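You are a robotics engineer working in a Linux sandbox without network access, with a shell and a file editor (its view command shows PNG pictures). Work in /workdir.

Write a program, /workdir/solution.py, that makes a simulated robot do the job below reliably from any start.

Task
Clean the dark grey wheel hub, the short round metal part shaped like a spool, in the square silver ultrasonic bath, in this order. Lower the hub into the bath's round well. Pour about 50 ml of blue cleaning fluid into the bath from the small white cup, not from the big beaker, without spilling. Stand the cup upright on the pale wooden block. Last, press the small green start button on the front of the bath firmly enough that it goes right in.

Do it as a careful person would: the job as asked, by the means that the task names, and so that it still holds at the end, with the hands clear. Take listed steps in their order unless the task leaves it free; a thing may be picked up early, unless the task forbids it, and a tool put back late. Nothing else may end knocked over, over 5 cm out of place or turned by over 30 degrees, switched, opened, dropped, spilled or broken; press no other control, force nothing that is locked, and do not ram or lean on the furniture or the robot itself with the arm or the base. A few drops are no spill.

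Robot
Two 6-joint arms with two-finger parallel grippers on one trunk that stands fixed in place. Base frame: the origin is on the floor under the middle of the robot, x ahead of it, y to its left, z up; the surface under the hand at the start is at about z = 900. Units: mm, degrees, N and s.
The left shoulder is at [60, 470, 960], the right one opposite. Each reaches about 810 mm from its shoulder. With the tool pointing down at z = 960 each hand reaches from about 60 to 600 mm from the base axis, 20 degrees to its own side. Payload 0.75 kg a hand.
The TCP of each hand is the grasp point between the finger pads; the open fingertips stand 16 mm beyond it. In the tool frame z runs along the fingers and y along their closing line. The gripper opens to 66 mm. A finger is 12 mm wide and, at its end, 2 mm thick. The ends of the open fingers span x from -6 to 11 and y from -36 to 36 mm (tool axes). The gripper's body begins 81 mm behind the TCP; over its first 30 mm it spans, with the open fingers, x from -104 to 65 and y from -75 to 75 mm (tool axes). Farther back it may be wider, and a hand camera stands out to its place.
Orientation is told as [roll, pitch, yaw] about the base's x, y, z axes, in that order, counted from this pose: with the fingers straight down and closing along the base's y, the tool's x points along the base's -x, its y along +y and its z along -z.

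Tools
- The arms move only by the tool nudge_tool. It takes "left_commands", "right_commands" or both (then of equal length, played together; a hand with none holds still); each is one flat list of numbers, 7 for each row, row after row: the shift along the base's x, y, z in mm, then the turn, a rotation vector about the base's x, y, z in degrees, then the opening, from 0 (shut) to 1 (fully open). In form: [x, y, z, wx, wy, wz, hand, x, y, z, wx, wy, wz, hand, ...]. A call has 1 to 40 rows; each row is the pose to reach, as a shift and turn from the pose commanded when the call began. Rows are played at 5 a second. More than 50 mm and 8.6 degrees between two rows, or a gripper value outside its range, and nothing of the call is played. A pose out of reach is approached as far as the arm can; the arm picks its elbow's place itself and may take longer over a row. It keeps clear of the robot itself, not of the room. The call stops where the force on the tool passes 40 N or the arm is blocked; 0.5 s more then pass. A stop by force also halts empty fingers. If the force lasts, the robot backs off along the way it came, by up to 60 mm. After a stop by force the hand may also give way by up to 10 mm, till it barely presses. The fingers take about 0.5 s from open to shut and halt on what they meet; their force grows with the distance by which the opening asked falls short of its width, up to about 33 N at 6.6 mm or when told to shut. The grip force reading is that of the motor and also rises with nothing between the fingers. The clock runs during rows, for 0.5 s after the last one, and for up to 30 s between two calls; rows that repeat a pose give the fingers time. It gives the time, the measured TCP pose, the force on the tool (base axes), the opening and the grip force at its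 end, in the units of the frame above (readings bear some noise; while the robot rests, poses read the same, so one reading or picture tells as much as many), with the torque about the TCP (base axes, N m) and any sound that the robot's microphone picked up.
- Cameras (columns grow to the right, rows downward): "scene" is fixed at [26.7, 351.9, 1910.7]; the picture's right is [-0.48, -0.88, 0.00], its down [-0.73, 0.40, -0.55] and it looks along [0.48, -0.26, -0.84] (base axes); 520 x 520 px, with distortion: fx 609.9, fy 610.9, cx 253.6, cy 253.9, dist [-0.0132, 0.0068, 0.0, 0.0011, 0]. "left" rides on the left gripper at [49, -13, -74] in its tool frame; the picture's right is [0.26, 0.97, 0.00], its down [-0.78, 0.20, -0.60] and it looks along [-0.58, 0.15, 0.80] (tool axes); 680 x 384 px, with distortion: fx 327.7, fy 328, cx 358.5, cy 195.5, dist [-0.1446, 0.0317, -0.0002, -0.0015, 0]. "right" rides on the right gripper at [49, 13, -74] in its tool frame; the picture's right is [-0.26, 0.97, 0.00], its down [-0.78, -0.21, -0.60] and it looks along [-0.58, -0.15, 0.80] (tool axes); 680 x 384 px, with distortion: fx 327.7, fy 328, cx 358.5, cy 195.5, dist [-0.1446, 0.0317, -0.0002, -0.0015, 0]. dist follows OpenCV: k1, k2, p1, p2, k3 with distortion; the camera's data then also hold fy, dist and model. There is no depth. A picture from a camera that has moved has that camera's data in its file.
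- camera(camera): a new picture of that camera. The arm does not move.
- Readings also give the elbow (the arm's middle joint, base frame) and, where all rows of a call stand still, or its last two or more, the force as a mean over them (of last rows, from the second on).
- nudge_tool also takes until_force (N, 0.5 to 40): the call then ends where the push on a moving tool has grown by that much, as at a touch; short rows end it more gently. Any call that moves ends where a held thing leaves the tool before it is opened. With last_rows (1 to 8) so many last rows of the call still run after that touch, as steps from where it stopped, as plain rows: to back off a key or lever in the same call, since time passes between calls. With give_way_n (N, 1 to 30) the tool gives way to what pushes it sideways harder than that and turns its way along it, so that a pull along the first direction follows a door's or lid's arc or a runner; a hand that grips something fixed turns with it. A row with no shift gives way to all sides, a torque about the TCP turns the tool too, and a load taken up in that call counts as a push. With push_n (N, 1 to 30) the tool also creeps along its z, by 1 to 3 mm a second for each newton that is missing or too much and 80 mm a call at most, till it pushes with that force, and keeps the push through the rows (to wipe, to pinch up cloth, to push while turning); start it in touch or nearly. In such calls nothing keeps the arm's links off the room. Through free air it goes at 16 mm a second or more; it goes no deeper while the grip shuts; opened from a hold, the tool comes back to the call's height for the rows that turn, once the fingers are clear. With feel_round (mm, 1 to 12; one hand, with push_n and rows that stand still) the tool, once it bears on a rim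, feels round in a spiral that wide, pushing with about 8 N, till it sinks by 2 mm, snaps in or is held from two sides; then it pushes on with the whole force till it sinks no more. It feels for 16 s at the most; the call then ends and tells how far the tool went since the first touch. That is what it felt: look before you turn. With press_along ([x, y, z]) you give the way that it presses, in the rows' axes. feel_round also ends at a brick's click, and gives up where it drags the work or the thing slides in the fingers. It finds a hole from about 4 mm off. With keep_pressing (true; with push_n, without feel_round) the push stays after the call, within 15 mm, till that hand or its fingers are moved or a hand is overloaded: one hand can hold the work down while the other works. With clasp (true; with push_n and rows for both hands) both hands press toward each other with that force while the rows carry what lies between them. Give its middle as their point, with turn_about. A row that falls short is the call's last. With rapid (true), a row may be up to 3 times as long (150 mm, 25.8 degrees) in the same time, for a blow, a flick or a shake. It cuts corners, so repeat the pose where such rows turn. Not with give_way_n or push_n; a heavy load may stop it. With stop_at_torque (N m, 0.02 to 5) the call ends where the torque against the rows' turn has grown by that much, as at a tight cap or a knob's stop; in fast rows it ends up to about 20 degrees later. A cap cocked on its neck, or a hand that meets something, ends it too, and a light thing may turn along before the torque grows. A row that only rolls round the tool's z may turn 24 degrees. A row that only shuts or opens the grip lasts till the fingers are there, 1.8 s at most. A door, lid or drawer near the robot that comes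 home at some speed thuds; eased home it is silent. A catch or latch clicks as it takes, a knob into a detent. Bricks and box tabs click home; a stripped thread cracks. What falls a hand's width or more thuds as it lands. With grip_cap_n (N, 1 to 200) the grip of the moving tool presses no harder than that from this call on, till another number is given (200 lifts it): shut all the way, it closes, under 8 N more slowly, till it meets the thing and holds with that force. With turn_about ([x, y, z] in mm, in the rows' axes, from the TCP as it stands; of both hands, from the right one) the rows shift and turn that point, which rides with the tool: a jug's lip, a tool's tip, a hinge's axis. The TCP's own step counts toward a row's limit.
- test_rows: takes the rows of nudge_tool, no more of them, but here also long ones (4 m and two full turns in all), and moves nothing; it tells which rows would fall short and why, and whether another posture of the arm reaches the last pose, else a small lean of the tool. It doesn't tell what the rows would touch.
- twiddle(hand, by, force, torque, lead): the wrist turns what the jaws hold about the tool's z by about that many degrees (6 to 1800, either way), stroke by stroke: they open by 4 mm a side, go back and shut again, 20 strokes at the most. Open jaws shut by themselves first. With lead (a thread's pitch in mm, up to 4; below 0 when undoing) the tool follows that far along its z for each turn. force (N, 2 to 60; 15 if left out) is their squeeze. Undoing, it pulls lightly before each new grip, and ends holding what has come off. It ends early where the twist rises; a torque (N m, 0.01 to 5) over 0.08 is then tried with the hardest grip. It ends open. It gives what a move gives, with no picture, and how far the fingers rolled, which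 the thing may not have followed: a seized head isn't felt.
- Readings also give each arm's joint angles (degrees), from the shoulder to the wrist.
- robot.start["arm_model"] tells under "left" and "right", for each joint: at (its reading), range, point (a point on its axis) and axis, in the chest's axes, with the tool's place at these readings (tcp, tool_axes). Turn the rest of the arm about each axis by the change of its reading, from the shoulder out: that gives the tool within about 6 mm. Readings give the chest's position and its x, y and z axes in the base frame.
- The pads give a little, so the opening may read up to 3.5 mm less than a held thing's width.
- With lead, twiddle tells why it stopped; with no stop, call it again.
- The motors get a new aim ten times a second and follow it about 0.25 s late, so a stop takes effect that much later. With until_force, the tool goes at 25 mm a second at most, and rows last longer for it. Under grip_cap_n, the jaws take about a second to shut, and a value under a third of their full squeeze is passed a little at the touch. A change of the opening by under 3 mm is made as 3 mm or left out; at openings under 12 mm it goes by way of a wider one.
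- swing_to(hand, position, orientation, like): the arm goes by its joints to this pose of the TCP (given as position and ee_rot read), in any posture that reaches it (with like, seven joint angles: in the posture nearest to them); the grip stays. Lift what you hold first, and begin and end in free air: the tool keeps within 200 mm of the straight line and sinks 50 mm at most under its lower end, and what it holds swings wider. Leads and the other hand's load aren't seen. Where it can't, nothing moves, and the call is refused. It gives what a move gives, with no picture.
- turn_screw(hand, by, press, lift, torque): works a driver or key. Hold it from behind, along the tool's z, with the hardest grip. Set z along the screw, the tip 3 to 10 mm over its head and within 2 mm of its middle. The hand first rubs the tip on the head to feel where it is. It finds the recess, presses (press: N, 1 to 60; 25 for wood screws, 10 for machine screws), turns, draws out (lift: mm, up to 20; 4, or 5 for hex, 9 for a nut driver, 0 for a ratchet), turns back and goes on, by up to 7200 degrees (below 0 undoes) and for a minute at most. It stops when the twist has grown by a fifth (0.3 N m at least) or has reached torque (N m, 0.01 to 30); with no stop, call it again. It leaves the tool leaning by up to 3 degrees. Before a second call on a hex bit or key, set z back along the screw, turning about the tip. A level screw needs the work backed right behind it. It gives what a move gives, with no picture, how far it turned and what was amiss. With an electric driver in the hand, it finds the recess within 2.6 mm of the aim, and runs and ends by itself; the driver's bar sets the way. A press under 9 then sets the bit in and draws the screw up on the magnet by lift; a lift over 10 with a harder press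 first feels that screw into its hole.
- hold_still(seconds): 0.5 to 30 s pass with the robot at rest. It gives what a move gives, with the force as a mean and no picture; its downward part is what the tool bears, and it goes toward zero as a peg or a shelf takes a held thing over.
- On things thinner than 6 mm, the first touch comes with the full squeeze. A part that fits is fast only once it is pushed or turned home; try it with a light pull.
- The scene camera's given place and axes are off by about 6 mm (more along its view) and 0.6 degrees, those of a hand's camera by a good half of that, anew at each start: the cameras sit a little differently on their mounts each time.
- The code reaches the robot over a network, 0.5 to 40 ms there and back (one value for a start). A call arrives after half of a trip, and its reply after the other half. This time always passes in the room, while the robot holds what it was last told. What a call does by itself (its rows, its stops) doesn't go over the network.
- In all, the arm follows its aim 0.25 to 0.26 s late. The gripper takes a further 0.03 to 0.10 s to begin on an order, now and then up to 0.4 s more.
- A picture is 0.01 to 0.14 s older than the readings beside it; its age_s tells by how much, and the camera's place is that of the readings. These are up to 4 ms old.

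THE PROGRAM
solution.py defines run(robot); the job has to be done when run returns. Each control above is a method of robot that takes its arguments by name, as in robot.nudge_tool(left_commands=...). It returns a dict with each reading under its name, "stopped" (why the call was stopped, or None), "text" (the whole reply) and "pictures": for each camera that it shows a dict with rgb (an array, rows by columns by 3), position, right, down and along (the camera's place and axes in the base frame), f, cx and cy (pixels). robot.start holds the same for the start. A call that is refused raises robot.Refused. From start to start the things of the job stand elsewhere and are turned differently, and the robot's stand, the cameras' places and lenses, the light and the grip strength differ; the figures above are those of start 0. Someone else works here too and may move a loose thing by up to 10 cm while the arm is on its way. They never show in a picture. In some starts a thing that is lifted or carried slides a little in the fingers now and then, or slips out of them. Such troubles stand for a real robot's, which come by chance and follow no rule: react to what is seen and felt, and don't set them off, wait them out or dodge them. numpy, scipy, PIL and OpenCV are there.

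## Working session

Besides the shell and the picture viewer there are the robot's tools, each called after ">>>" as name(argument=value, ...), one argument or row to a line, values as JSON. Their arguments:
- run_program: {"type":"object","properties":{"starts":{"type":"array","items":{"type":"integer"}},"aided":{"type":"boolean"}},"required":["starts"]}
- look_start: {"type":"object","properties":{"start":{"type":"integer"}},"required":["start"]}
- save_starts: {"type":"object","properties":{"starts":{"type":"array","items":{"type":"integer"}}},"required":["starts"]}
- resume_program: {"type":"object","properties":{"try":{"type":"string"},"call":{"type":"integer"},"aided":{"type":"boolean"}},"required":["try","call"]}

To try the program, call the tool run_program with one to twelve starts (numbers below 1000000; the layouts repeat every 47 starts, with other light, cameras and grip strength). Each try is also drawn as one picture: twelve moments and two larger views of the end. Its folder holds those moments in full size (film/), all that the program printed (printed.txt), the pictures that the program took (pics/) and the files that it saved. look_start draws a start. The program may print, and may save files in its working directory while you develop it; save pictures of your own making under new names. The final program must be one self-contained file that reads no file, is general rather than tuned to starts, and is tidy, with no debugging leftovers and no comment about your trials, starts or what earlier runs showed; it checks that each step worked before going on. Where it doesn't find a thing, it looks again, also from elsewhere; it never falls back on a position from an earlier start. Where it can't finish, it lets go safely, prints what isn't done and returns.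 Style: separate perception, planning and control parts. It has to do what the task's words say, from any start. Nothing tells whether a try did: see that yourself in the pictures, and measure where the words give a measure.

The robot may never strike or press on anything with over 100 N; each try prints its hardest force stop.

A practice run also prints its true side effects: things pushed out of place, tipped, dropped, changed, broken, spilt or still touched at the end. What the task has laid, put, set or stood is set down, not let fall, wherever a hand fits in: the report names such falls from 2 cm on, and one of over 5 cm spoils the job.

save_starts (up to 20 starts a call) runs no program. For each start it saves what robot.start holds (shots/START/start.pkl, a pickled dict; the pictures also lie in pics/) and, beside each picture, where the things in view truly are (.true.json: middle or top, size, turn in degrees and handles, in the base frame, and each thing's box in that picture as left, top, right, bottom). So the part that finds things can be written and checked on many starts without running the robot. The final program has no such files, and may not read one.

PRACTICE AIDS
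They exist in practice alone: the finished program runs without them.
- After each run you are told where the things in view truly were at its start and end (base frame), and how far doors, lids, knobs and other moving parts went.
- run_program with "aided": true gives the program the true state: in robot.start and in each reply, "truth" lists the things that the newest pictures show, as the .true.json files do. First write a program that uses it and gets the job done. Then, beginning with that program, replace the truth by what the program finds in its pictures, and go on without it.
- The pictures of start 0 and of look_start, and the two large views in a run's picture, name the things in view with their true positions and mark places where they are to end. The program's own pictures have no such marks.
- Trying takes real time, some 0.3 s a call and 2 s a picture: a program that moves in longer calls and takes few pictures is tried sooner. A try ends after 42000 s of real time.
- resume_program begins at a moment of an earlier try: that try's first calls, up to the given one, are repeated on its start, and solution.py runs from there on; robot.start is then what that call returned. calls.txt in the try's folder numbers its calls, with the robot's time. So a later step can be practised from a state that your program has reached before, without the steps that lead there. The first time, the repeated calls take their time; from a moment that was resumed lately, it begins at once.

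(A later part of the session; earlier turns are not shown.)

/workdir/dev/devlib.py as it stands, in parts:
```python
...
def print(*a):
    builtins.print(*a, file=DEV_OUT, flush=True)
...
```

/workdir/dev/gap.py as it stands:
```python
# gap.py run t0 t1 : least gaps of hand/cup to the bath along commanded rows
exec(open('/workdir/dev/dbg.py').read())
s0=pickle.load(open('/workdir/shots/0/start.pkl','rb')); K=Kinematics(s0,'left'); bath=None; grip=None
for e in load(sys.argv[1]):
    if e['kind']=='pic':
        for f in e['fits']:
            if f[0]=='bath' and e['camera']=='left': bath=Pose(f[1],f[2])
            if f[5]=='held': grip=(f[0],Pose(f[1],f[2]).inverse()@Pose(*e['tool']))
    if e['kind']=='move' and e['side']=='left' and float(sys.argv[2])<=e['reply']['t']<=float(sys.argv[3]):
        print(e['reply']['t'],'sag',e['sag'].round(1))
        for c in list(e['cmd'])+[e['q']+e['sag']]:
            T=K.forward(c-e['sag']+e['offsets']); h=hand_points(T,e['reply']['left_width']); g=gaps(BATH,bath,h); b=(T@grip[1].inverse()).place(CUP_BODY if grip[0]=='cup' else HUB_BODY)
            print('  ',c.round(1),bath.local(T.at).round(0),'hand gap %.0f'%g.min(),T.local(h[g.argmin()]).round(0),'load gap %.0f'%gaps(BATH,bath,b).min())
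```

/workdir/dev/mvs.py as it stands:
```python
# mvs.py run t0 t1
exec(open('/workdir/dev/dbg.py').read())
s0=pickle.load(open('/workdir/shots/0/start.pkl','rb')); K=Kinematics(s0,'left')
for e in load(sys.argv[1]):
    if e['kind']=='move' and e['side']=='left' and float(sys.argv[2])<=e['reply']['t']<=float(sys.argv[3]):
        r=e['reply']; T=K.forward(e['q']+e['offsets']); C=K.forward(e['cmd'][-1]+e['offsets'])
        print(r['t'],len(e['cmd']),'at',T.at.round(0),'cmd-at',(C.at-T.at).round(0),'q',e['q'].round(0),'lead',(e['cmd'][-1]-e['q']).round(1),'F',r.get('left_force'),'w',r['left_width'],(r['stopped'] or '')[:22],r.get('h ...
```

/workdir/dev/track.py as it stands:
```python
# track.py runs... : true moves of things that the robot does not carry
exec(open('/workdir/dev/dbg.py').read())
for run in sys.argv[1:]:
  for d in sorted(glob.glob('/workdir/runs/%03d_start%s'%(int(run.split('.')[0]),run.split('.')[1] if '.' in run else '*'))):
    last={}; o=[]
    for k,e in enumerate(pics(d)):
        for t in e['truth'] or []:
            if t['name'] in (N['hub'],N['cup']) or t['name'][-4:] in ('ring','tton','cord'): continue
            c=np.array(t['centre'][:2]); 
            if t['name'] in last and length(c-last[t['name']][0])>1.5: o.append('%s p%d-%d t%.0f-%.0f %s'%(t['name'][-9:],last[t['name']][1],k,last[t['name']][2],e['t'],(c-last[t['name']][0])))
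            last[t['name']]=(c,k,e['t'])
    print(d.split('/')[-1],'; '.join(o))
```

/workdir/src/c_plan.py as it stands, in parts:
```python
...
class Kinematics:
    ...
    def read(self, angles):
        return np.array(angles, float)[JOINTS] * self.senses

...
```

```bash
cd /workdir && python3 dev/mvs.py 25.27 86 122; python3 dev/gap.py 25.27 99 106 | head -42; cat runs/025_start27/calls.txt | tail -16 | cut -c1-150
```

```text
86.4 4 at [498. 205. 949.] cmd-at [ 3. -3. 26.] q [-41.  14. 105.  53.  35. 104.] lead [-0.  -2.2 -1.1 -0.2  0.2  0.1] F [0.2, 0.5, -11.2] w 59.3  
94.9 34 at [ 654.  150. 1093.] cmd-at [ 1.  2. 12.] q [-34.  44.  29.  21.  64. 151.] lead [ 0.1 -0.9  0.3  0.4 -1.  -0.4] F [-20.7, 13.8, -7.7] w 59.3  
99.6 19 at [ 680.  136. 1081.] cmd-at [1. 1. 9.] q [-23.  47.  29. -22.  54. 162.] lead [ 0.2 -0.4 -0.2 -0.7 -0.6  0.1] F [0.2, -1.3, 4.7] w 59.3  
104.6 21 at [ 614.  265. 1165.] cmd-at [-8.  5. 31.] q [-23.  33.  29.  10.  84. 160.] lead [ 0.1 -2.5 -0.8  0.3 -0.   0.3] F [6.1, -4.1, -4.0] w 58.9  
109.2 20 at [ 322.  -50. 1002.] cmd-at [2. 0. 5.] q [-69.  21.  84.  32.  38. 133.] lead [ 0.2 -0.5  0.2  0.1 -0.6  0.3] F [1.6, -2.2, 6.5] w 58.9  
110.6 4 at [327. -49. 958.] cmd-at [ 2.  3. -4.] q [-69.  24.  89.  40.  30. 125.] lead [ 0.3  0.   0.5 -0.2 -0.1  0.5] F [1.4, -5.0, 9.6] w 58.5  
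112.7 7 at [ 276.   -0. 1002.] cmd-at [-1. -0. 27.] q [-71.  14.  88.  19.  51. 143.] lead [ 0.  -2.4 -0.9 -0.6  0.4  0.7] F [1.4, -0.7, -8.9] w 65.9  
117.7 22 at [516. 104. 977.] cmd-at [1. 1. 3.] q [-51.  27.  86.  64.  46. -89.] lead [ 0.2 -0.4  0.4  0.9 -0.4 -0.9] F [0.4, -2.5, 6.2] w 65.9  
120.0 8 at [589.  97. 943.] cmd-at [ 8.  3. 11.] q [-45.  39.  71.  60.  41. -81.] lead [ 0.7 -0.1 -1.4 -0.1 -0.1  0.6] F [-20.4, 14.1, 1.7] w 0.0  click
121.6 5 at [541. 102. 968.] cmd-at [-0. -0. 28.] q [-49.  30.  81.  62.  44. -84.] lead [-0.1 -2.5 -0.1  0.6  0.1 -0.3] F [14.2, -14.8, -3.5] w 0.0  
99.6 sag [-0.  -1.3 -0.7  0.  -0.5  0.1]
   [-33.4  42.3  26.4  20.4  64.8 151.8] [-37. -11. 205.] hand gap 62 [-2. 30. 16.] load gap 45
   [-33.4  42.3  26.4  20.4  64.8 151.8] [-37. -11. 205.] hand gap 62 [-2. 30. 16.] load gap 45
   [-33.4  42.3  26.4  20.4  64.8 151.8] [-37. -11. 205.] hand gap 62 [-2. 30. 16.] load gap 45
   [-32.9  43.5  26.9  18.7  64.1 152. ] [-34. -13. 187.] hand gap 48 [-11.  39.  -9.] load gap 34
   [-32.4  43.6  26.9  16.7  63.5 152.3] [-32. -14. 185.] hand gap 47 [-2. 30. 16.] load gap 33
   [-31.7  43.8  26.9  14.4  62.9 152.6] [-30. -15. 183.] hand gap 46 [-2. 30. 16.] load gap 33
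   [-31.   44.   26.9  11.7  62.1 153.1] [-28. -16. 181.] hand gap 44 [-20. -49. -35.] load gap 32
   [-30.2  44.2  26.9   8.4  61.2 153.6] [-26. -17. 179.] hand gap 41 [-20. -49. -35.] load gap 32
   [-29.2  44.5  26.9   4.8  60.3 154.4] [-23. -18. 177.] hand gap 38 [-26. -64. -52.] load gap 31
   [-28.2  44.7  27.2   0.9  59.4 155.2] [-21. -19. 174.] hand gap 31 [-26. -64. -52.] load gap 30
   [-27.2  45.   27.3  -3.1  58.4 156.2] [-18. -21. 173.] hand gap 27 [-26. -64. -52.] load gap 30
   [-26.3  45.3  27.5  -7.   57.4 157.2] [-16. -22. 172.] hand gap 23 [-26. -64. -52.] load gap 29
   [-25.5  45.5  27.7 -10.6  56.5 158.2] [-14. -23. 171.] hand gap 20 [-26. -64. -52.] load gap 29
   [-24.8  45.8  28.  -13.9  55.7 159.2] [-12. -24. 170.] hand gap 18 [-26. -64. -52.] load gap 28
   [-24.2  46.1  28.2 -16.6  55.  160. ] [-10. -24. 169.] hand gap 17 [-26. -64. -52.] load gap 28
   [-23.7  46.3  28.4 -18.9  54.4 160.8] [ -9. -25. 168.] hand gap 14 [-32. -75. -78.] load gap 27
   [-23.3  46.5  28.5 -20.9  54.  161.4] [ -8. -26. 168.] hand gap 12 [-32. -75. -78.] load gap 26
   [-23.   46.7  28.7 -22.6  53.5 162. ] [ -7. -26. 167.] hand gap 9 [-32. -75. -78.] load gap 26
   [-23.   46.7  28.7 -22.6  53.5 162. ] [ -7. -26. 167.] hand gap 9 [-32. -75. -78.] load gap 26
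   [-23.2  45.8  28.2 -21.9  53.6 162. ] [ -9. -27. 181.] hand gap 22 [-32. -75. -78.] load gap 34
104.6 sag [ 0.1 -1.3 -0.7 -0.4 -0.4 -0.2]
   [-23.1  45.8  28.2 -22.3  53.7 161.7] [ -8. -27. 181.] hand gap 22 [-32. -75. -78.] load gap 34
   [-23.1  45.8  28.2 -22.3  53.7 157.7] [ -8. -27. 181.] hand gap 20 [-32. -75. -78.] load gap 34
   [-23.1  45.8  28.2 -22.3  53.7 152.1] [ -8. -27. 181.] hand gap 18 [-32. -75. -78.] load gap 35
   [-23.1  45.8  28.2 -22.3  53.7 144. ] [ -8. -27. 181.] hand gap 17 [-32. -75. -78.] load gap 35
   [-23.1  45.8  28.2 -22.3  53.7 134.1] [ -8. -27. 181.] hand gap 15 [-26. -63. -52.] load gap 35
   [-23.1  45.8  28.2 -22.3  53.7 124.2] [ -8. -27. 181.] hand gap 15 [-26. -63. -52.] load gap 36
   [-23.1  45.8  28.2 -22.3  53.7 116.1] [ -8. -27. 181.] hand gap 17 [-26. -63. -52.] load gap 36
   [-23.1  45.8  28.2 -22.3  53.7 110.5] [ -8. -27. 181.] hand gap 19 [-26. -63. -52.] load gap 36
   [-23.1  45.8  28.2 -22.3  53.7 106.8] [ -8. -27. 181.] hand gap 19 [ 26. -75. -78.] load gap 35
   [-23.1  45.8  28.2 -22.3  53.7 106.8] [ -8. -27. 181.] hand gap 19 [ 26. -75. -78.] load gap 35
   [-23.1  45.8  28.2 -22.3  53.7 106.8] [ -8. -27. 181.] hand gap 19 [ 26. -75. -78.] load gap 35
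   [-23.1  45.8  28.2 -22.3  53.7 106.8] [ -8. -27. 181.] hand gap 19 [ 26. -75. -78.] load gap 35
   [-23.1  45.8  28.2 -22.3  53.7 114. ] [ -8. -27. 181.] hand gap 18 [-26. -63. -52.] load gap 36
   [-23.1  45.8  28.2 -22.3  53.7 125.7] [ -8. -27. 181.] hand gap 15 [-26. -63. -52.] load gap 36
   [-23.1  45.8  28.2 -22.3  53.7 132.3] [ -8. -27. 181.] hand gap 15 [-26. -63. -52.] load gap 35
   [-23.1  43.7  28.1 -19.3  56.4 134.7] [-15. -17. 198.] hand gap 31 [-26. -63. -52.] load gap 50
   [-23.1  41.7  28.1 -14.8  60.5 138.6] [-24.  -3. 208.] hand gap 47 [-26. -63. -52.] load gap 56
   [-23.1  38.7  28.1  -8.5  66.4 144. ] [-37.  21. 224.] hand gap 63 [-11. -39. -10.] load gap 56
   [-23.1  35.4  28.1  -1.3  73.  150.2] [-53.  52. 243.] hand gap 78 [ -2. -29.  16.] load gap 66
   [-23.1  32.4  28.1   5.2  79.  155.7] [-69.  82. 263.] hand gap 102 [ -2. -29.  16.] load gap 88
66 94.9 s camera
67 94.9 s camera
68 95.0 s camera
69 99.6 s nudge_tool
70 99.7 s camera
71 104.6 s nudge_tool
72 109.2 s nudge_tool
73 109.2 s camera
74 109.2 s camera
75 110.6 s nudge_tool
76 112.7 s nudge_tool
77 117.7 s nudge_tool
78 117.7 s camera
79 117.8 s camera
80 120.0 s nudge_tool
81 121.6 s nudge_tool
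```

View /workdir/runs/025_start27/film.png

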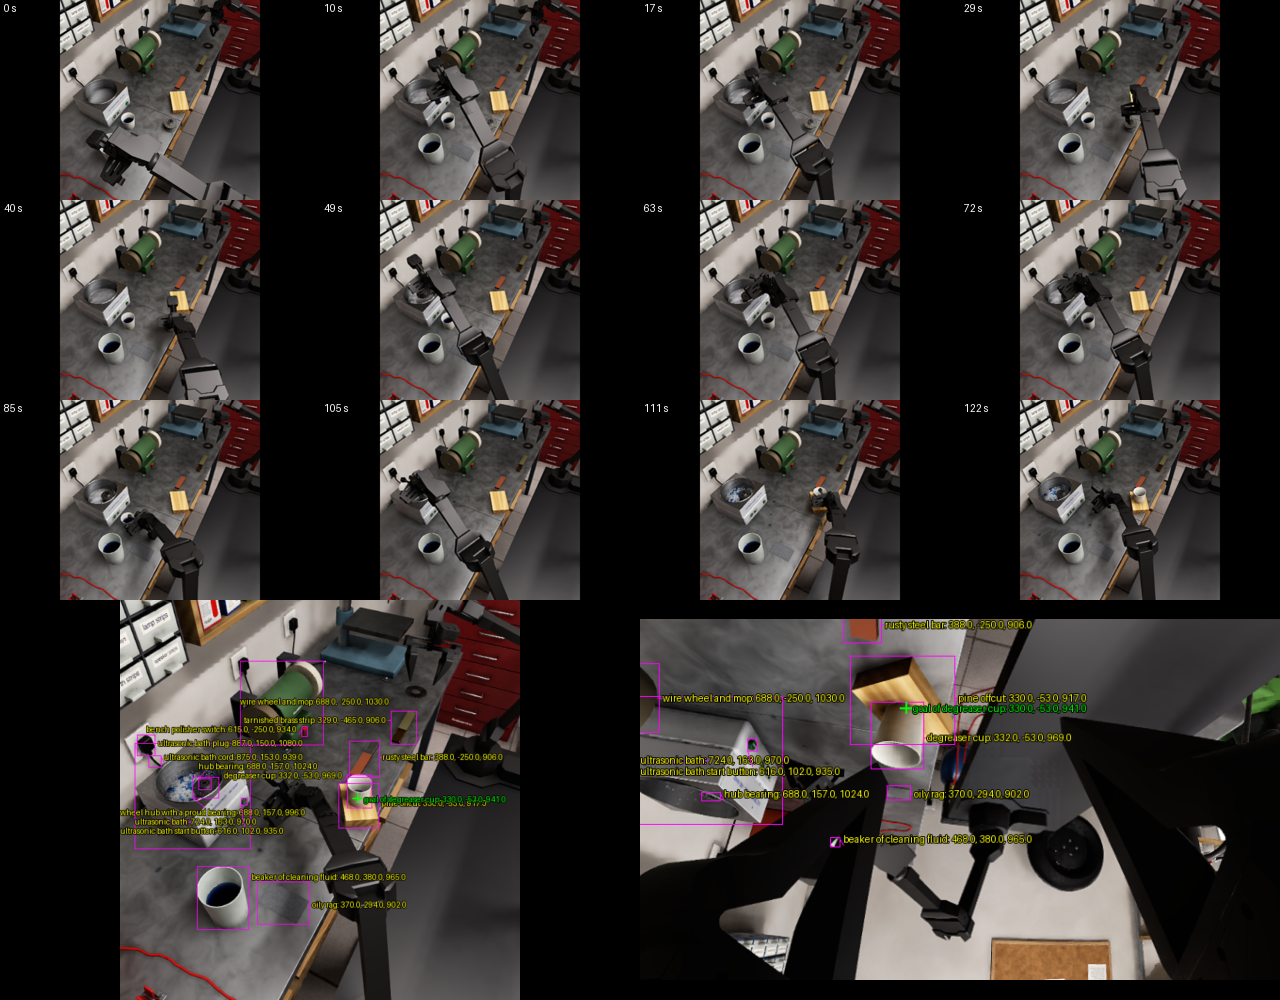

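```bash
cd /workdir && python3 dev/track.py 24.27 23 24 25 | grep bath; cat > solution.py <<'EOF'
def run(robot):
    for k in range(10):
        robot.hold_still(seconds=20)
        r = robot.camera(camera="scene")
        print(k, [t["centre"] for t in r["truth"] if t["name"] in ("ultrasonic bath", "ultrasonic bath cord")])
EOF
```

```text
024_start27 onic bath p30-31 t109-119 [ 8. -1.]; onic bath p46-47 t158-167 [17. -1.]
024_start24 onic bath p13-14 t53-56 [ 5. -2.]; ing fluid p25-30 t97-124 [4. 7.]
024_start27 onic bath p30-31 t109-119 [ 8. -1.]; onic bath p46-47 t158-167 [17. -1.]
025_start27 onic bath p33-34 t100-109 [20. -1.]
```

>>> run_program(
  starts=[27],
  aided=true,
)

```text
start 27: the program ran to its end; ended at 205 s after 20 calls; force stops 0; side effects: none; picture: runs/026_start27/film.png
truly, at the start (base frame, mm): wheel hub with a proud bearing middle [306.0, 112.0, 922.0], turned 161.0 degrees; ultrasonic bath middle [688.0, 165.0, 970.0], turned -92.0 degrees; degreaser cup middle [503.0, 204.0, 935.0], turned 32.0 degrees; pine offcut middle [330.0, -53.0, 917.0], turned -58.0 degrees; ultrasonic bath start button middle [580.0, 103.0, 935.0], slid to -0.0 (shut 0.0, open 4.0); tarnished brass strip middle [329.0, -465.0, 906.0], turned 90.0 degrees; beaker of cleaning fluid middle [468.0, 380.0, 965.0], turned 90.0 degrees; red charger lead middle [451.0, 565.0, 908.0]; red charger clip middle [488.0, 610.0, 946.0], turned 90.0 degrees; oily rag middle [370.0, 294.0, 902.0], its own corners [[425.0, 267.0, 901.0], [423.0, 267.0, 903.0], [315.0, 269.0, 903.0], [316.0, 269.0, 901.0]], 72% lying open; greasy sprocket middle [360.0, -700.0, 901.0], turned 90.0 degrees; rusty steel bar middle [388.0, -250.0, 906.0],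 turned -90.0 degrees; black charger lead middle [451.0, 735.0, 908.0]; hub bearing middle [306.0, 112.0, 950.0], slid to 0.0 (shut 0.0, open 9.0); car charger dial middle [647.0, 608.0, 975.0], turned to 0.0 degrees (shut 0.0, open 140.0); bench polisher switch middle [615.0, -250.0, 934.0], turned to -14.0 degrees (shut -14.0, open 14.0)
truly, at the end (base frame, mm): wheel hub with a proud bearing middle [306.0, 112.0, 922.0], turned 161.0 degrees; ultrasonic bath middle [688.0, 165.0, 970.0], turned -92.0 degrees; degreaser cup middle [503.0, 204.0, 935.0], turned 32.0 degrees; pine offcut middle [330.0, -53.0, 917.0], turned -58.0 degrees; ultrasonic bath start button middle [580.0, 103.0, 935.0], slid to -0.0 (shut 0.0, open 4.0); tarnished brass strip middle [329.0, -465.0, 906.0], turned 90.0 degrees; beaker of cleaning fluid middle [468.0, 380.0, 965.0], turned 90.0 degrees; red charger lead middle [451.0, 565.0, 908.0]; red charger clip middle [488.0, 610.0, 946.0], turned 90.0 degrees; oily rag middle [370.0, 294.0, 902.0], its own corners [[425.0, 267.0, 901.0], [423.0, 267.0, 903.0], [315.0, 269.0, 903.0], [316.0, 269.0, 901.0]], 72% lying open; greasy sprocket middle [360.0, -700.0, 901.0], turned 90.0 degrees; rusty steel bar middle [388.0, -250.0, 906.0], turned -90.0 degrees; black charger lead middle [451.0, 735.0, 908.0]; hub bearing middle [306.0, 112.0, 950.0], slid to 0.0 (shut 0.0, open 9.0); car charger dial middle [647.0, 608.0, 975.0], turned to 0.0 degrees (shut 0.0, open 140.0); bench polisher switch middle [615.0, -250.0, 934.0], turned to -14.0 degrees (shut -14.0, open 14.0)
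truly, parts that move: ultrasonic bath start button slides from 0 (shut) to 4 (open) mm: -0 at the start, -0 to -0 on the way, -0 at the end; hub bearing slides from 0 (shut) to 9 (open) mm: 0 at the start, 0 to 0 on the way, 0 at the end; car charger dial turns from 0 (shut) to 140 (open) degrees: 0 at the start, 0 to 0 on the way, 0 at the end; bench polisher switch turns from -14 (shut) to 14 (open) degrees: -14 at the start, -14 to -14 on the way, -14 at the end
0 [[688.0, 165.0, 970.0]]
1 [[688.0, 165.0, 970.0]]
2 [[688.0, 165.0, 970.0]]
3 [[688.0, 165.0, 970.0]]
4 [[688.0, 165.0, 970.0]]
5 [[688.0, 165.0, 970.0]]
6 [[688.0, 165.0, 970.0]]
7 [[688.0, 165.0, 970.0]]
8 [[688.0, 165.0, 970.0]]
9 [[688.0, 165.0, 970.0]]
```

```bash
cd /workdir && ls runs/024_start27 runs/024_start27/film; python3 dev/mvs.py 24.27 108 120;  python3 dev/mvs.py 24.27 157 190; grep "bath" runs/024_start27/out.txt | tail -2; cat dev/show.py
```

```text
runs/024_start27:
calls.txt
film
film.png
log.pkl
out.txt
pics
printed.txt
solution.py

runs/024_start27/film:
00_0s.png
01_9s.png
02_28s.png
03_40s.png
04_53s.png
05_76s.png
06_83s.png
07_100s.png
08_115s.png
09_131s.png
10_167s.png
11_180s.png
108.1 12 at [ 653.  149. 1052.] cmd-at [-0. -1. 11.] q [-28.  43.  36.   0.  60.  -1.] lead [-0.1 -0.6 -0.5  0.  -0.2  0. ] F [5.1, -2.5, 4.5] w 29.2  
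109.4 4 at [ 657.  147. 1037.] cmd-at [-2. -2. -0.] q [-28.  43.  38.   0.  57.  -0.] lead [-0.3 -0.2  0.5  0.2 -0.4 -0.6] F [8.7, -5.0, 13.2] w 29.2  
111.7 3 at [ 659.  148. 1039.] cmd-at [-2. -1. 22.] q [-28.  43.  38.   0.  57.  -0.] lead [-0.1 -1.7 -0.2 -0.1 -0.4  0.1] F [-13.8, 8.1, -7.5] w 44.1  
114.8 13 at [ 634.  193. 1136.] cmd-at [-7.  5. 37.] q [-25.  34.  35.  -2.  67.   3.] lead [ 0.2 -2.7 -0.9 -0.2 -0.   0.2] F [0.1, -0.5, -9.3] w 44.1  
118.6 16 at [ 587.  171. 1140.] cmd-at [-7.  4. 28.] q [-37.  20.  64.  31.  49. 141.] lead [-0.2 -2.6  0.2  0.6 -0.5 -0.2] F [19.6, -14.8, 7.3] w 65.9  
158.2 16 at [ 699.  129. 1090.] cmd-at [-0.  3. 14.] q [-26.  49.  26. -11.  47. 150.] lead [ 0.3 -1.5  1.  -0.6 -1.2  0.5] F [-29.1, 12.0, -8.7] w 58.5  
166.6 39 at [ 324.  -54. 1007.] cmd-at [0. 1. 4.] q [-69.  21.  84.  32.  37. 132.] lead [ 0.1 -0.6  0.6  0.6 -0.7 -0.4] F [0.5, -2.6, 6.2] w 56.2  
168.8 5 at [334. -53. 954.] cmd-at [-0.  2. -5.] q [-69.  24.  91.  50.  27. 117.] lead [ 0.2  0.1  0.7  0.1 -0.5 -0.2] F [-0.9, -4.1, 9.8] w 55.8  
170.9 7 at [284.  -5. 998.] cmd-at [ 0. -0. 26.] q [-71.  14.  91.  23.  46. 142.] lead [-0.  -2.3 -0.7  0.1  0.1 -0.1] F [0.4, -0.2, -9.4] w 65.5  
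175.8 22 at [526. 105. 973.] cmd-at [ 1. -1.  4.] q [-50.  27.  85.  64.  44. -88.] lead [-0.  -0.3 -0.   0.7 -0.1 -0.2] F [0.7, -2.1, 6.2] w 65.5  
178.1 8 at [592.  94. 942.] cmd-at [ 8.  3. 12.] q [-45.  39.  70.  60.  41. -80.] lead [ 0.7 -0.2 -1.2  0.1 -0.   0.5] F [-21.3, 14.8, 0.6] w 0.0  click
179.6 5 at [546. 100. 971.] cmd-at [-2.  1. 29.] q [-49.  30.  80.  61.  44. -83.] lead [-0.2 -2.9  0.4  0.8  0.  -0.8] F [14.6, -15.4, -3.5] w 0.0  
 p50 left bath  at [718.5 160.4 898.9] lean 1.3 sup 0.97 view 0.79 true [713.0, 163.0, 970.0] err [ 5. -3. -1.]
The hub is in the bath, the fluid poured, the cup on the block and the bath started.
# show.py run cols scale idx...   (idx like 3 or run:3)
exec(open('/workdir/dev/dbg.py').read())
run=sys.argv[1]; ims=[]
for a in sys.argv[4:]:
    r,i=a.split(':') if ':' in a else (run,a)
    e=pics(r)[int(i)]; v=view_of(e); im=(255*(v.rgb[...,::-1]/255)**.8).astype('uint8')
    for name,at,axes,*_ in {f[0]:f for f in e['fits']}.values(): im=draw(v,SH[name].outline,Pose(at,axes),crop=False,im=im)
    if im.shape[0]>384: im=cv2.resize(im,(384,384),interpolation=cv2.INTER_AREA)
    im=np.ascontiguousarray(im); cv2.putText(im,a,(5,20),0,.7,(0,255,255),2); ims.append(im)
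sheet(ims,int(sys.argv[2]),scale=float(sys.argv[3]))
```

```bash
cd /workdir && cat > dev/slides.py <<'EOF'
import re,glob,sys
for run in sys.argv[1:]:
  for d in sorted(glob.glob('/workdir/runs/%03d_start*'%int(run))):
    try: L=open(d+'/out.txt').read().splitlines()
    except: continue
    o=[]
    for a,l in zip(L,L[1:]):
        m=re.match(r'\s+grip \[(.*)\] tilt (\S+) width (\S+) t (\S+)',l)
        if m and float(m[3])<40: o.append('%.1f@%.0f'%(float(m[1].split()[2]),float(m[4])))
        if l.startswith('SETBACK') and ('left the' in l or 'slid' in l or 'slip' in l or 'badly' in l): o.append('X'+l.split()[1]+('L' if 'left the' in l else ' '.join(l.split()[2:6])))
    z=[float(x.split('@')[0]) for x in o if '@' in x]
    print(d[-11:],' '.join(o) if z and (max(z)-min(z)>1.5 or any('X' in x for x in o)) else '-')
EOF
python3 dev/slides.py 17 18 19 20 21 22 23 24 25 | grep -v ' -$'; python3 dev/slides.py 17 18 19 20 21 22 23 24 25 | wc -l; sed -n 275,292p src/c_plan.py; grep -n "FINGER_" src/b_percep.py | head; grep -n "def hub_outline" -A16 src/b_percep.py
```

```text
/017_start1 63.6@34 64.0@40 63.8@88 X91.3L
/018_start5 63.9@29 65.5@35 65.3@40
/018_start7 64.1@30 X30.4the hub sits badly 64.0@57 63.7@65 63.8@70
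021_start12 64.0@30 69.4@38 69.3@45
/021_start4 63.5@27 X29.7L
/022_start4 63.6@31 64.2@34 68.5@40 68.3@48
/022_start9 X29.8L 64.1@65 64.1@68 64.0@74 64.0@84
024_start27 63.6@54 X57.1L 63.8@97 63.8@100 63.7@104 63.6@109
025_start12 63.9@42 70.5@45 X49.6L
60
    axes = aim(heading, CUP_GRIP_TILT, rolled=True)
    return Pose(about_z(heading) @ [2.0, 0, 13.0] - axes @ [FINGER_TIP_X[0], 0, FINGER_TIP_Z], axes)


def on(thing, grip):
    """A grip that is given along the base's axes, set on a thing as it was seen."""
    return Pose(thing.at, turn_between(UP, thing.axes[:, 2])) @ grip


def backed(pose, back, up=0.0):
    return pose.shifted(-back * pose.axes[:, 2] + up * UP)


def withdrawn(kinematics, tool):
    """Back and up from what the open fingers stand round; the hand pitches down so that the elbow keeps its bend."""
    ahead, wrist = unit(tool.axes[:, 2] * [1, 1, 0]), -kinematics.hand * UP
    reach = tool.place(wrist) - kinematics.shoulder
    back = np.clip(80 * reach[2] / max(reach @ ahead, 150.0), 0, 50) + 5
434:FINGER_TIP_X, FINGER_TIP_Z = (-2.0, 8.5), 16.0
436:FINGER_BLADE = np.array([[-2, 0, 16], [8.5, 0, 16], [8.5, 2.5, 16], [-19.5, 4.6, -35], [21, 4.6, -35],
438:FINGER_ROOT = np.array([[x, y, z] for y in (1.5, 34.0) for x, z in ((24.5, -38), (29, -48), (29, -62), (-26, -52))])
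466:        for corners in (FINGER_BLADE, FINGER_ROOT):
123:def hub_outline(eye):
124-    flange, under = ring(HUB_RADIUS, 42.0, EITHER, 48), ring(HUB_RADIUS, 38.0, EITHER)
125-    foot = ring(HUB_RADIUS, 4.0, EITHER)
126-    shoulder, seat = ring(22.0, HUB_SHOULDER_Z, EITHER, 24), ring(BEARING_RADIUS, HUB_SHOULDER_Z, EITHER, 20)
127-    outline = np.vstack([
128-        flange, under[facing(under, eye)], foot, shoulder[facing(shoulder, eye)], seat[facing(seat, eye)],
129-        cone_sides(21.0, 6.0, 21.0, 36.0, eye, EITHER, 5),
130-        ring(BEARING_RADIUS, HUB_TOP_Z, EITHER, 20), ring(13.3, HUB_TOP_Z, DARK, 24),
131-        ring(9.2, HUB_TOP_Z, BRIGHT, 14), ring(6.5, HUB_TOP_Z, DARK, 16)])
132-    for radius, z in ((21.0, 14), (21.0, 26), (HUB_RADIUS, 38), (HUB_RADIUS, 42), (22.0, HUB_SHOULDER_Z),
133-                      (BEARING_RADIUS, 50), (BEARING_RADIUS, HUB_TOP_Z)):
134-        outline = outline[passes_at(outline, eye, z) > radius - 0.3]
135-    return outline
136-
137-
138-def vessel_outline(eye, foot_radius, rim_radius, height):
139-    taper = (rim_radius - foot_radius) / height
```

```bash
cd /workdir && python3 dev/mvs.py 25.1 86 130; grep -v offsets runs/025_start1/out.txt | tail -16 | cut -c1-170; python3 dev/mvs.py 25.10 102 131; grep '!!' runs/025_start9/out.txt | cut -c1-150;  python3 dev/mvs.py 25.9 90 116; grep -v offsets runs/025_start9/out.txt | grep -i "fluid \|cup lean"; cat dev/rows.py
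```

```text
91.5 25 at [ 615.  236. 1075.] cmd-at [-6.  5. 31.] q [-23.  19.  74.   0.  40. 140.] lead [ 0.3 -3.2  0.5 -0.5 -0.7  0.4] F [24.4, -10.1, 4.8] w 59.1  
92.6 2 at [ 615.  239. 1087.] cmd-at [-7.  3. 32.] q [-22.  18.  74.  -1.  39. 141.] lead [ 0.1 -3.3  0.5 -0.2 -0.8  0.1] F [16.7, -5.3, -0.2] w 59.1  
99.0 29 at [ 485.  326. 1141.] cmd-at [-6.  4. 21.] q [-22.   3.  74.   9.  79. 152.] lead [ 0.1 -2.6 -0.1  0.2 -0.4 -0.1] F [-0.6, 0.3, -10.9] w 59.1  
105.1 28 at [ 457. -103. 1023.] cmd-at [ 1. -1. 14.] q [-57.  51.  26.   8.  61. 156.] lead [ 0.  -0.6 -0.9  0.1 -0.2 -0.3] F [-15.9, 22.7, -5.6] w 58.1  
106.6 5 at [ 458.  -89. 1010.] cmd-at [ 5. 16. 13.] q [-57.  50.  30.  11.  62. 149.] lead [ 0.1  0.  -3.1  3.3  5.4 -7.6] F [-0.3, -0.8, 1.1] w 58.1 stopped in row 4 (left 
107.3 1 at [ 458.  -89. 1012.] cmd-at [-1. -0. 22.] q [-57.  50.  29.  11.  63. 149.] lead [-0.1 -1.9  0.3  0.1 -0.8 -0.3] F [-15.3, 23.5, -10.9] w 58.1  
108.9 5 at [ 462.  -76. 1015.] cmd-at [1. 3. 9.] q [-57.  51.  25.  14.  68. 142.] lead [ 0.2 -1.4  1.3  0.2 -0.7 -0.3] F [3.9, -5.3, 5.2] w 58.1  
110.9 7 at [467. -82. 971.] cmd-at [1. 3. 1.] q [-57.  57.  22.  14.  69. 142.] lead [ 0.3 -2.   3.6 -0.  -1.8 -0.5] F [-14.9, 23.4, -2.0] w 58.1  
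113.8 11 at [ 406.  -38. 1025.] cmd-at [-4.  4. 30.] q [-58.  50.  21.   9.  90. 144.] lead [-0.  -3.   0.3 -0.3  0.3  0. ] F [16.2, -24.6, 4.2] w 65.9  
116.8 23 at [ 393.   -7. 1056.] cmd-at [-7. 46. 80.] q [-58.  38.  35.   9.  90. 138.] lead [  0.  -13.6   9.4   5.3  -1.7 -24.3] F [11.6, -21.5, 11.5] w 65.9 stopped in row 13 (lef 
117.6 1 at [ 391.   -7. 1055.] cmd-at [-1.  5. 19.] q [-58.  38.  35.   9.  90. 138.] lead [ 0.1 -1.8 -0.2  0.2  0.5 -0. ] F [11.4, -18.8, 6.6] w 65.9  
125.2 35 at [408. 188. 978.] cmd-at [-0. -1.  1.] q [ -57.    5.  119.   74.   47. -107.] lead [ 0.  -0.2  0.2  0.4 -0.4  0. ] F [0.1, -3.0, 7.2] w 65.9  
127.0 6 at [461. 176. 944.] cmd-at [9. 1. 9.] q [ -51.   14.  112.   79.   39. -108.] lead [ 0.9 -0.1 -1.3  0.1 -0.1  0.7] F [-18.8, 13.4, 0.8] w 0.0  click
128.5 5 at [414. 180. 976.] cmd-at [-1.  1. 14.] q [ -56.    6.  117.   73.   45. -104.] lead [-0.1 -1.9  0.2  0.2  0.1 -0.2] F [10.9, -12.9, -3.9] w 0.0  
     grip [-5.   1.3 34.2] tilt 21.0 width 58.1 t 105.1 pinch 10.0
  fluid 37.5 cup lean 22.2 ('true', 24)
LEFT 37.5 poured 48.1 t 105.1
 p35 right block check at [ 475.5 -117.1  898.9] lean 0.1 sup 0.85 view 0.92 true [477.0, -117.0, 917.0] err [-2. -0. -1.]
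 p36 right block check at [ 475.4 -117.1  898.9] lean 0.1 sup 0.84 view 0.92 true [477.0, -117.0, 917.0] err [-2. -0. -1.]
  !! 106.6 {'stopped': 'stopped in row 4 (left hand): the force on the tool passed its limit at 40 N (the readings are from after the stop); the commanded pose is now the
 p37 left cup held at [472.8 -85.7 983.8] lean 17.6 sup 0.95 view 1.00 true [470.0, -76.0, 1016.0] err [  3. -10.  17.]
     grip [-5.   1.3 34.3] tilt 21.1 width 58.1 t 108.9 pinch 10.0
 p38 right block check at [ 475.5 -117.3  898.9] lean 0.0 sup 0.92 view 1.00 true [477.0, -117.0, 917.0] err [-2. -0. -1.]
  lower 10.0 [ 2.4 -5.8 -1. ] 110.9
  !! 116.8 {'stopped': 'stopped in row 13 (left hand): the force on the tool passed its limit at 40 N (the readings are from after the stop); the commanded pose is now th
 p39 right cup stands at [475.3 -87.9 936.8] lean 0.4 sup 0.91 view 1.00 true [479.0, -84.0, 969.0] err [-4. -4.  3.]
 p40 left bath  at [584.4 243.2 898.3] lean 1.8 sup 0.92 view 0.84 true [581.0, 247.0, 970.0] err [ 3. -4. -2.]
PRESS 7.0 [ 1.  -5.7 -1.6] ['click'] [-18.8, 13.4, 0.8] t 127.0
The hub is in the bath, the fluid poured, the cup on the block and the bath started.
DONE t 128.5
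102.8 2 at [ 639.  231. 1085.] cmd-at [-6.  2. 32.] q [-23.  21.  73.   4.  32. 148.] lead [ 0.  -2.8 -0.  -0.5 -0.3  0.7] F [22.8, -8.3, 3.8] w 58.3  
108.2 24 at [ 551.  281. 1125.] cmd-at [-6.  6. 22.] q [-23.  10.  73.   7.  62. 136.] lead [ 0.2 -2.1 -0.7  0.3  1.   0.6] F [12.2, -4.9, 2.2] w 57.4  
113.4 23 at [ 433.  -50. 1011.] cmd-at [ 2. -0. 10.] q [-57.  44.  36.  12.  73. 152.] lead [ 0.2 -0.6 -0.5 -0.1 -0.3  0.1] F [-5.8, 10.4, -0.8] w 56.6  
117.4 16 at [438. -52. 957.] cmd-at [1. 1. 2.] q [-56.  52.  31.   8.  77. 158.] lead [ 0.2 -0.  -0.2 -0.3  0.1  0. ] F [7.2, -12.7, 12.8] w 56.6  
120.3 11 at [ 375.    0. 1022.] cmd-at [-3.  1. 27.] q [-57.  44.  30.   4. 100. 158.] lead [-0.1 -2.6 -0.4 -0.1 -0.1 -0.3] F [-3.3, 7.3, -9.3] w 65.9  
126.9 30 at [446. 181. 977.] cmd-at [-0.  1.  1.] q [ -52.    9.  113.   73.   44. -101.] lead [ 0.  -0.2  0.4  0.8 -0.2 -0.5] F [1.3, -3.3, 5.9] w 65.9  
128.8 6 at [498. 178. 943.] cmd-at [ 8.  2. 10.] q [ -47.   18.  107.   78.   38. -101.] lead [ 0.8 -0.3 -1.   0.4 -0.1  0. ] F [-18.9, 9.9, 0.5] w 0.0  click
130.4 5 at [451. 183. 973.] cmd-at [-1.  1. 17.] q [-52.  10. 112.  73.  44. -99.] lead [ 0.  -2.3  0.3  0.  -0.2  0.4] F [12.5, -10.5, -4.0] w 0.0  
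  !! 48.4 {'stopped': 'stopped in row 9 (left hand): the force on the tool passed its limit at 40 N (the readings are from after the stop); the comman
  !! 51.0 {'stopped': 'stopped in row 7 (left hand): the force on the tool passed its limit at 40 N (the readings are from after the stop); the comman
91.3 8 at [452. 123. 925.] cmd-at [ 2. -4.  8.] q [-49.  17. 106.  56.  26. 110.] lead [-0.2 -0.1 -1.1 -0.5  0.4  0.5] F [-9.9, 12.7, 1.1] w 58.9  
92.6 4 at [452. 122. 948.] cmd-at [ 2. -3. 30.] q [-49.  15. 104.  48.  29. 118.] lead [-0.1 -2.5 -1.2 -0.8  0.6  0.8] F [-0.5, 1.5, -11.4] w 58.2  
100.3 30 at [ 592.  138. 1103.] cmd-at [ 1.  2. 10.] q [-37.  31.  48.  22.  64. 152.] lead [ 0.1 -0.7 -0.2  0.1 -0.4 -0. ] F [-11.2, 7.4, -2.5] w 58.2  
107.6 32 at [ 623.  124. 1080.] cmd-at [-5.  4. 36.] q [-33.  27.  66.  15.  30. 136.] lead [ 0.  -3.  -0.1  0.1 -0.3 -0.3] F [24.1, -16.5, 3.0] w 57.6  
108.5 2 at [ 622.  123. 1088.] cmd-at [-6.  2. 47.] q [-34.  27.  66.  16.  30. 136.] lead [-0.1 -3.2 -1.2 -0.3 -0.2  0.1] F [0.5, 0.7, -9.3] w 57.6  
115.3 31 at [ 265.   48. 1012.] cmd-at [ 2. -2.  2.] q [-72.  -0. 111.  38.  36. 129.] lead [ 0.2  0.3 -0.7 -0.5  0.1  1. ] F [0.5, -2.2, 7.4] w 57.6  
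  fluid 93.77543894233784
  fluid 93.21778240501465
  fluid 93.40941628833384
  fluid 96.29120383097202
  fluid 95.24447173595831
  fluid 95.12977749407224
  fluid 95.2 cup lean 0.4 ('true', 1)
  fluid 95.2 cup lean 0.3 ('true', 1)
  cup lean 29.3 ('true', 29)
  fluid 52.0 cup lean 1.9 ('true', 3)
The hub is in the bath, the fluid poured, the cup on the block and the bath started.
# rows.py run t0 t1 : commanded rows of the calls
exec(open('/workdir/dev/dbg.py').read())
s0=pickle.load(open('/workdir/shots/0/start.pkl','rb')); K=Kinematics(s0,'left'); print('crank',K.crank)
for e in load(sys.argv[1]):
    if e['kind']=='move' and e['side']=='left' and float(sys.argv[2])<=e['reply']['t']<=float(sys.argv[3]):
        r=e['reply']; print(r['t'],'q',e['q'].round(2),'sag',e['sag'].round(2),'fr',e['friction'].round(2),'F',r.get('left_force'),(r['stopped'] or '')[:18])
        for c in e['cmd'][:int(sys.argv[4]) if len(sys.argv)>4 else 99]: print('      ',c.round(2),K.forward(c).at.round(0))
```

```bash
cd /workdir && for s in 1 3 4 5 8 9 10 11 13 24 27; do echo -n "$s: "; grep " grip \[" runs/025_start$s/out.txt | awk '{ $1=""; print }' | sed 's/pinch.*//; s/tilt//; s/width/w/' | tail -5 | awk 'NR==1||NR>=3' | tr '\n' '|'; echo; done; python3 dev/rows.py 25.1 99 106 | awk 'NR>16'; python3 dev/show.py 25.1 2 0.7 33 34 37 39
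```

```text
1:  [-4.9 1.2 38.8]  25.1 w 59.1 t 80.6 | [-4.9 1.1 38.7]  25.1 w 59.1 t 92.6 | [-5. 1.3 34.2]  21.0 w 58.1 t 105.1 | [-5. 1.3 34.3]  21.1 w 58.1 t 108.9 |
3:  [-7.4 1.9 26.3]  44.3 w 58.6 t 98.9 | [-7.4 1.8 26.3]  44.3 w 58.6 t 110.5 | [-7.3 1.7 26.4]  44.5 w 58.6 t 120.9 | [-7.4 1.8 26.3]  44.4 w 58.2 t 128.9 |
4:  [-8.5 3.6 26.7]  44.7 w 58.1 t 82.5 | [-8.6 3.6 26.7]  44.5 w 58.1 t 88.6 | [-8.7 3.6 26.7]  44.5 w 58.1 t 92.2 | [-9.1 3.6 25.8]  43.4 w 57.4 t 101.9 |
5:  [-6.7 3.6 25.5]  45.2 w 58.5 t 74.4 | [-6.8 3.7 25.5]  45.0 w 58.5 t 80.9 | [-6.7 3.7 25.6]  45.1 w 58.5 t 87.0 | [-7.2 4. 24.5]  43.6 w 57.4 t 94.7 |
8:  [-6.8 2.8 26.6]  44.2 w 57.8 t 96.0 | [-6.8 2.8 26.6]  44.2 w 57.8 t 102.7 | [-6.7 2.7 26.7]  44.3 w 57.8 t 109.0 | [-6.8 2.8 26.6]  44.2 w 57.8 t 116.3 |
9:  [-7.3 3.3 25.5]  44.7 w 58.2 t 92.6 | [-7.7 3.4 25.6]  44.1 w 58.2 t 100.3 | [-6.1 2.9 25.6]  42.8 w 57.6 t 108.5 | [-6.2 2.8 25.5]  42.7 w 57.6 t 115.3 |
10:  [-6.9 1.5 33.9]  30.0 w 58.9 t 75.8 | [-6.5 1.1 31.7]  25.8 w 58.3 t 87.8 | [-6.4 1.1 31.6]  25.9 w 58.3 t 102.8 | [-5. 1.4 24.2]  18.1 w 56.6 t 113.4 |
11:  [-3.5 7. 27.4]  44.5 w 59.0 t 106.0 | [-3.6 7.2 27.8]  44.3 w 58.2 t 117.3 | [-3.6 7.3 26.8]  43.2 w 58.2 t 123.2 | [-3.7 7.3 26.8]  43.2 w 58.0 t 130.4 |
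13:  [-6.4 4. 27.4]  44.3 w 59.1 t 103.3 | [-6.4 4. 27.4]  44.3 w 59.1 t 111.5 | [-6.4 4. 27.4]  44.3 w 59.1 t 115.2 | [-6.4 4. 27.4]  44.3 w 58.9 t 123.0 |
24:  [-5.5 2.4 27.9]  44.7 w 58.2 t 96.7 | [-5.5 2.4 27.8]  44.7 w 58.2 t 106.3 | [-5.5 2.2 28. ]  44.8 w 58.2 t 111.8 | [-5.5 2.3 27.8]  44.7 w 57.9 t 121.8 |
27:  [-8. 0.5 26.2]  44.9 w 59.3 t 86.4 | [-8. 0.5 26.2]  44.9 w 59.3 t 94.9 | [-8.1 0.5 26.2]  44.8 w 59.3 t 99.6 | [-8. 0.6 26.2]  44.9 w 58.9 t 109.2 |
       [-22.25  15.4   74.08  -0.68  38.25  49.89] [ 610.  243. 1114.]
       [-22.25  15.4   74.08  -0.68  38.25  49.89] [ 610.  243. 1114.]
       [-22.25  15.4   74.08  -0.68  38.25  49.89] [ 610.  243. 1114.]
       [-22.25  15.4   74.08  -0.68  38.25  55.62] [ 610.  243. 1114.]
       [-22.25  15.4   74.08  -0.68  38.25  65.67] [ 610.  243. 1114.]
       [-22.25  15.4   74.08  -0.68  38.25  78.56] [ 610.  243. 1114.]
       [-22.25  15.4   74.08  -0.68  38.25  88.61] [ 610.  243. 1114.]
       [-22.25  15.4   74.08  -0.68  38.25  94.07] [ 610.  243. 1114.]
       [-22.25  13.09  74.08   0.53  42.86 100.46] [ 596.  252. 1125.]
       [-22.25   9.79  74.08   2.92  52.32 114.19] [ 569.  270. 1133.]
       [-22.25   5.41  74.08   6.1   64.92 132.47] [ 529.  299. 1146.]
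       [-22.25   2.12  74.08   8.49  74.38 146.19] [ 496.  322. 1157.]
       [-22.25   0.62  74.08   9.57  78.68 152.43] [ 480.  333. 1162.]
       [-22.25   0.62  74.08   9.57  78.68 152.43] [ 480.  333. 1162.]
       [-22.25   0.62  74.08   9.57  78.68 152.43] [ 480.  333. 1162.]
105.1 q [-57.1  50.9  26.3   8.3  60.8 156.4] sag [-0.05 -2.5  -0.02 -0.08 -0.55 -0.05] fr [0.12 0.78 0.54 0.1  0.2  0.13] F [-15.9, 22.7, -5.6] 
       [-22.25   0.62  74.08   9.57  78.68 152.43] [ 480.  333. 1162.]
       [-24.65   3.48  72.59   9.33  76.73 152.62] [ 491.  307. 1153.]
       [-27.98   5.42  71.14   9.27  74.51 152.9 ] [ 495.  274. 1150.]
       [-32.93   8.4   68.77   9.19  71.33 153.31] [ 495.  224. 1146.]
       [-39.35  12.44  65.31   9.07  67.42 153.87] [ 488.  157. 1142.]
       [-46.47  17.24  60.79   8.91  63.45 154.51] [ 468.   81. 1137.]
       [-53.29  22.25  55.59   8.73  60.15 155.19] [ 437.    8. 1132.]
       [-57.59  28.18  49.9    8.6   57.67 155.6 ] [ 417.  -46. 1117.]
       [-57.25  33.51  43.5    8.42  59.12 155.92] [ 430.  -60. 1102.]
       [-57.23  32.5   40.12   8.13  62.45 156.51] [ 427.  -53. 1131.]
       [-57.22  32.5   37.86   7.96  64.69 156.88] [ 425.  -50. 1142.]
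       [-57.22  32.5   37.86   7.96  64.69 156.88] [ 425.  -50. 1142.]
       [-57.22  32.5   37.86   7.96  64.69 156.88] [ 425.  -50. 1142.]
       [-57.21  35.28  38.56   8.28  62.53 156.34] [ 432.  -61. 1111.]
       [-57.18  38.82  38.56   8.54  59.03 155.78] [ 442.  -75. 1079.]
       [-57.17  40.59  38.56   8.7   57.28 155.48] [ 446.  -81. 1062.]
       [-57.17  40.59  38.56   8.7   57.28 155.48] [ 446.  -81. 1062.]
       [-57.17  40.59  38.56   8.7   57.28 155.48] [ 446.  -81. 1062.]
       [-57.16  39.57  34.56   8.21  60.94 156.32] [ 442.  -76. 1095.]
       [-57.14  39.57  28.01   7.75  67.43 157.36] [ 436.  -67. 1128.]
       [-57.13  39.57  24.71   7.58  70.69 157.84] [ 433.  -61. 1143.]
       [-57.13  39.57  24.71   7.58  70.69 157.84] [ 433.  -61. 1143.]
       [-57.13  39.57  24.71   7.58  70.69 157.84] [ 433.  -61. 1143.]
       [-57.13  42.1   25.42   7.85  68.79 157.36] [ 440.  -71. 1114.]
       [-57.11  45.46  25.42   8.04  65.46 156.86] [ 449.  -84. 1083.]
       [-57.1   48.83  25.42   8.26  62.12 156.33] [ 457.  -97. 1051.]
       [-57.09  50.34  25.42   8.38  60.63 156.08] [ 460. -102. 1036.]
       [-57.09  50.34  25.42   8.38  60.63 156.08] [ 460. -102. 1036.]
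```

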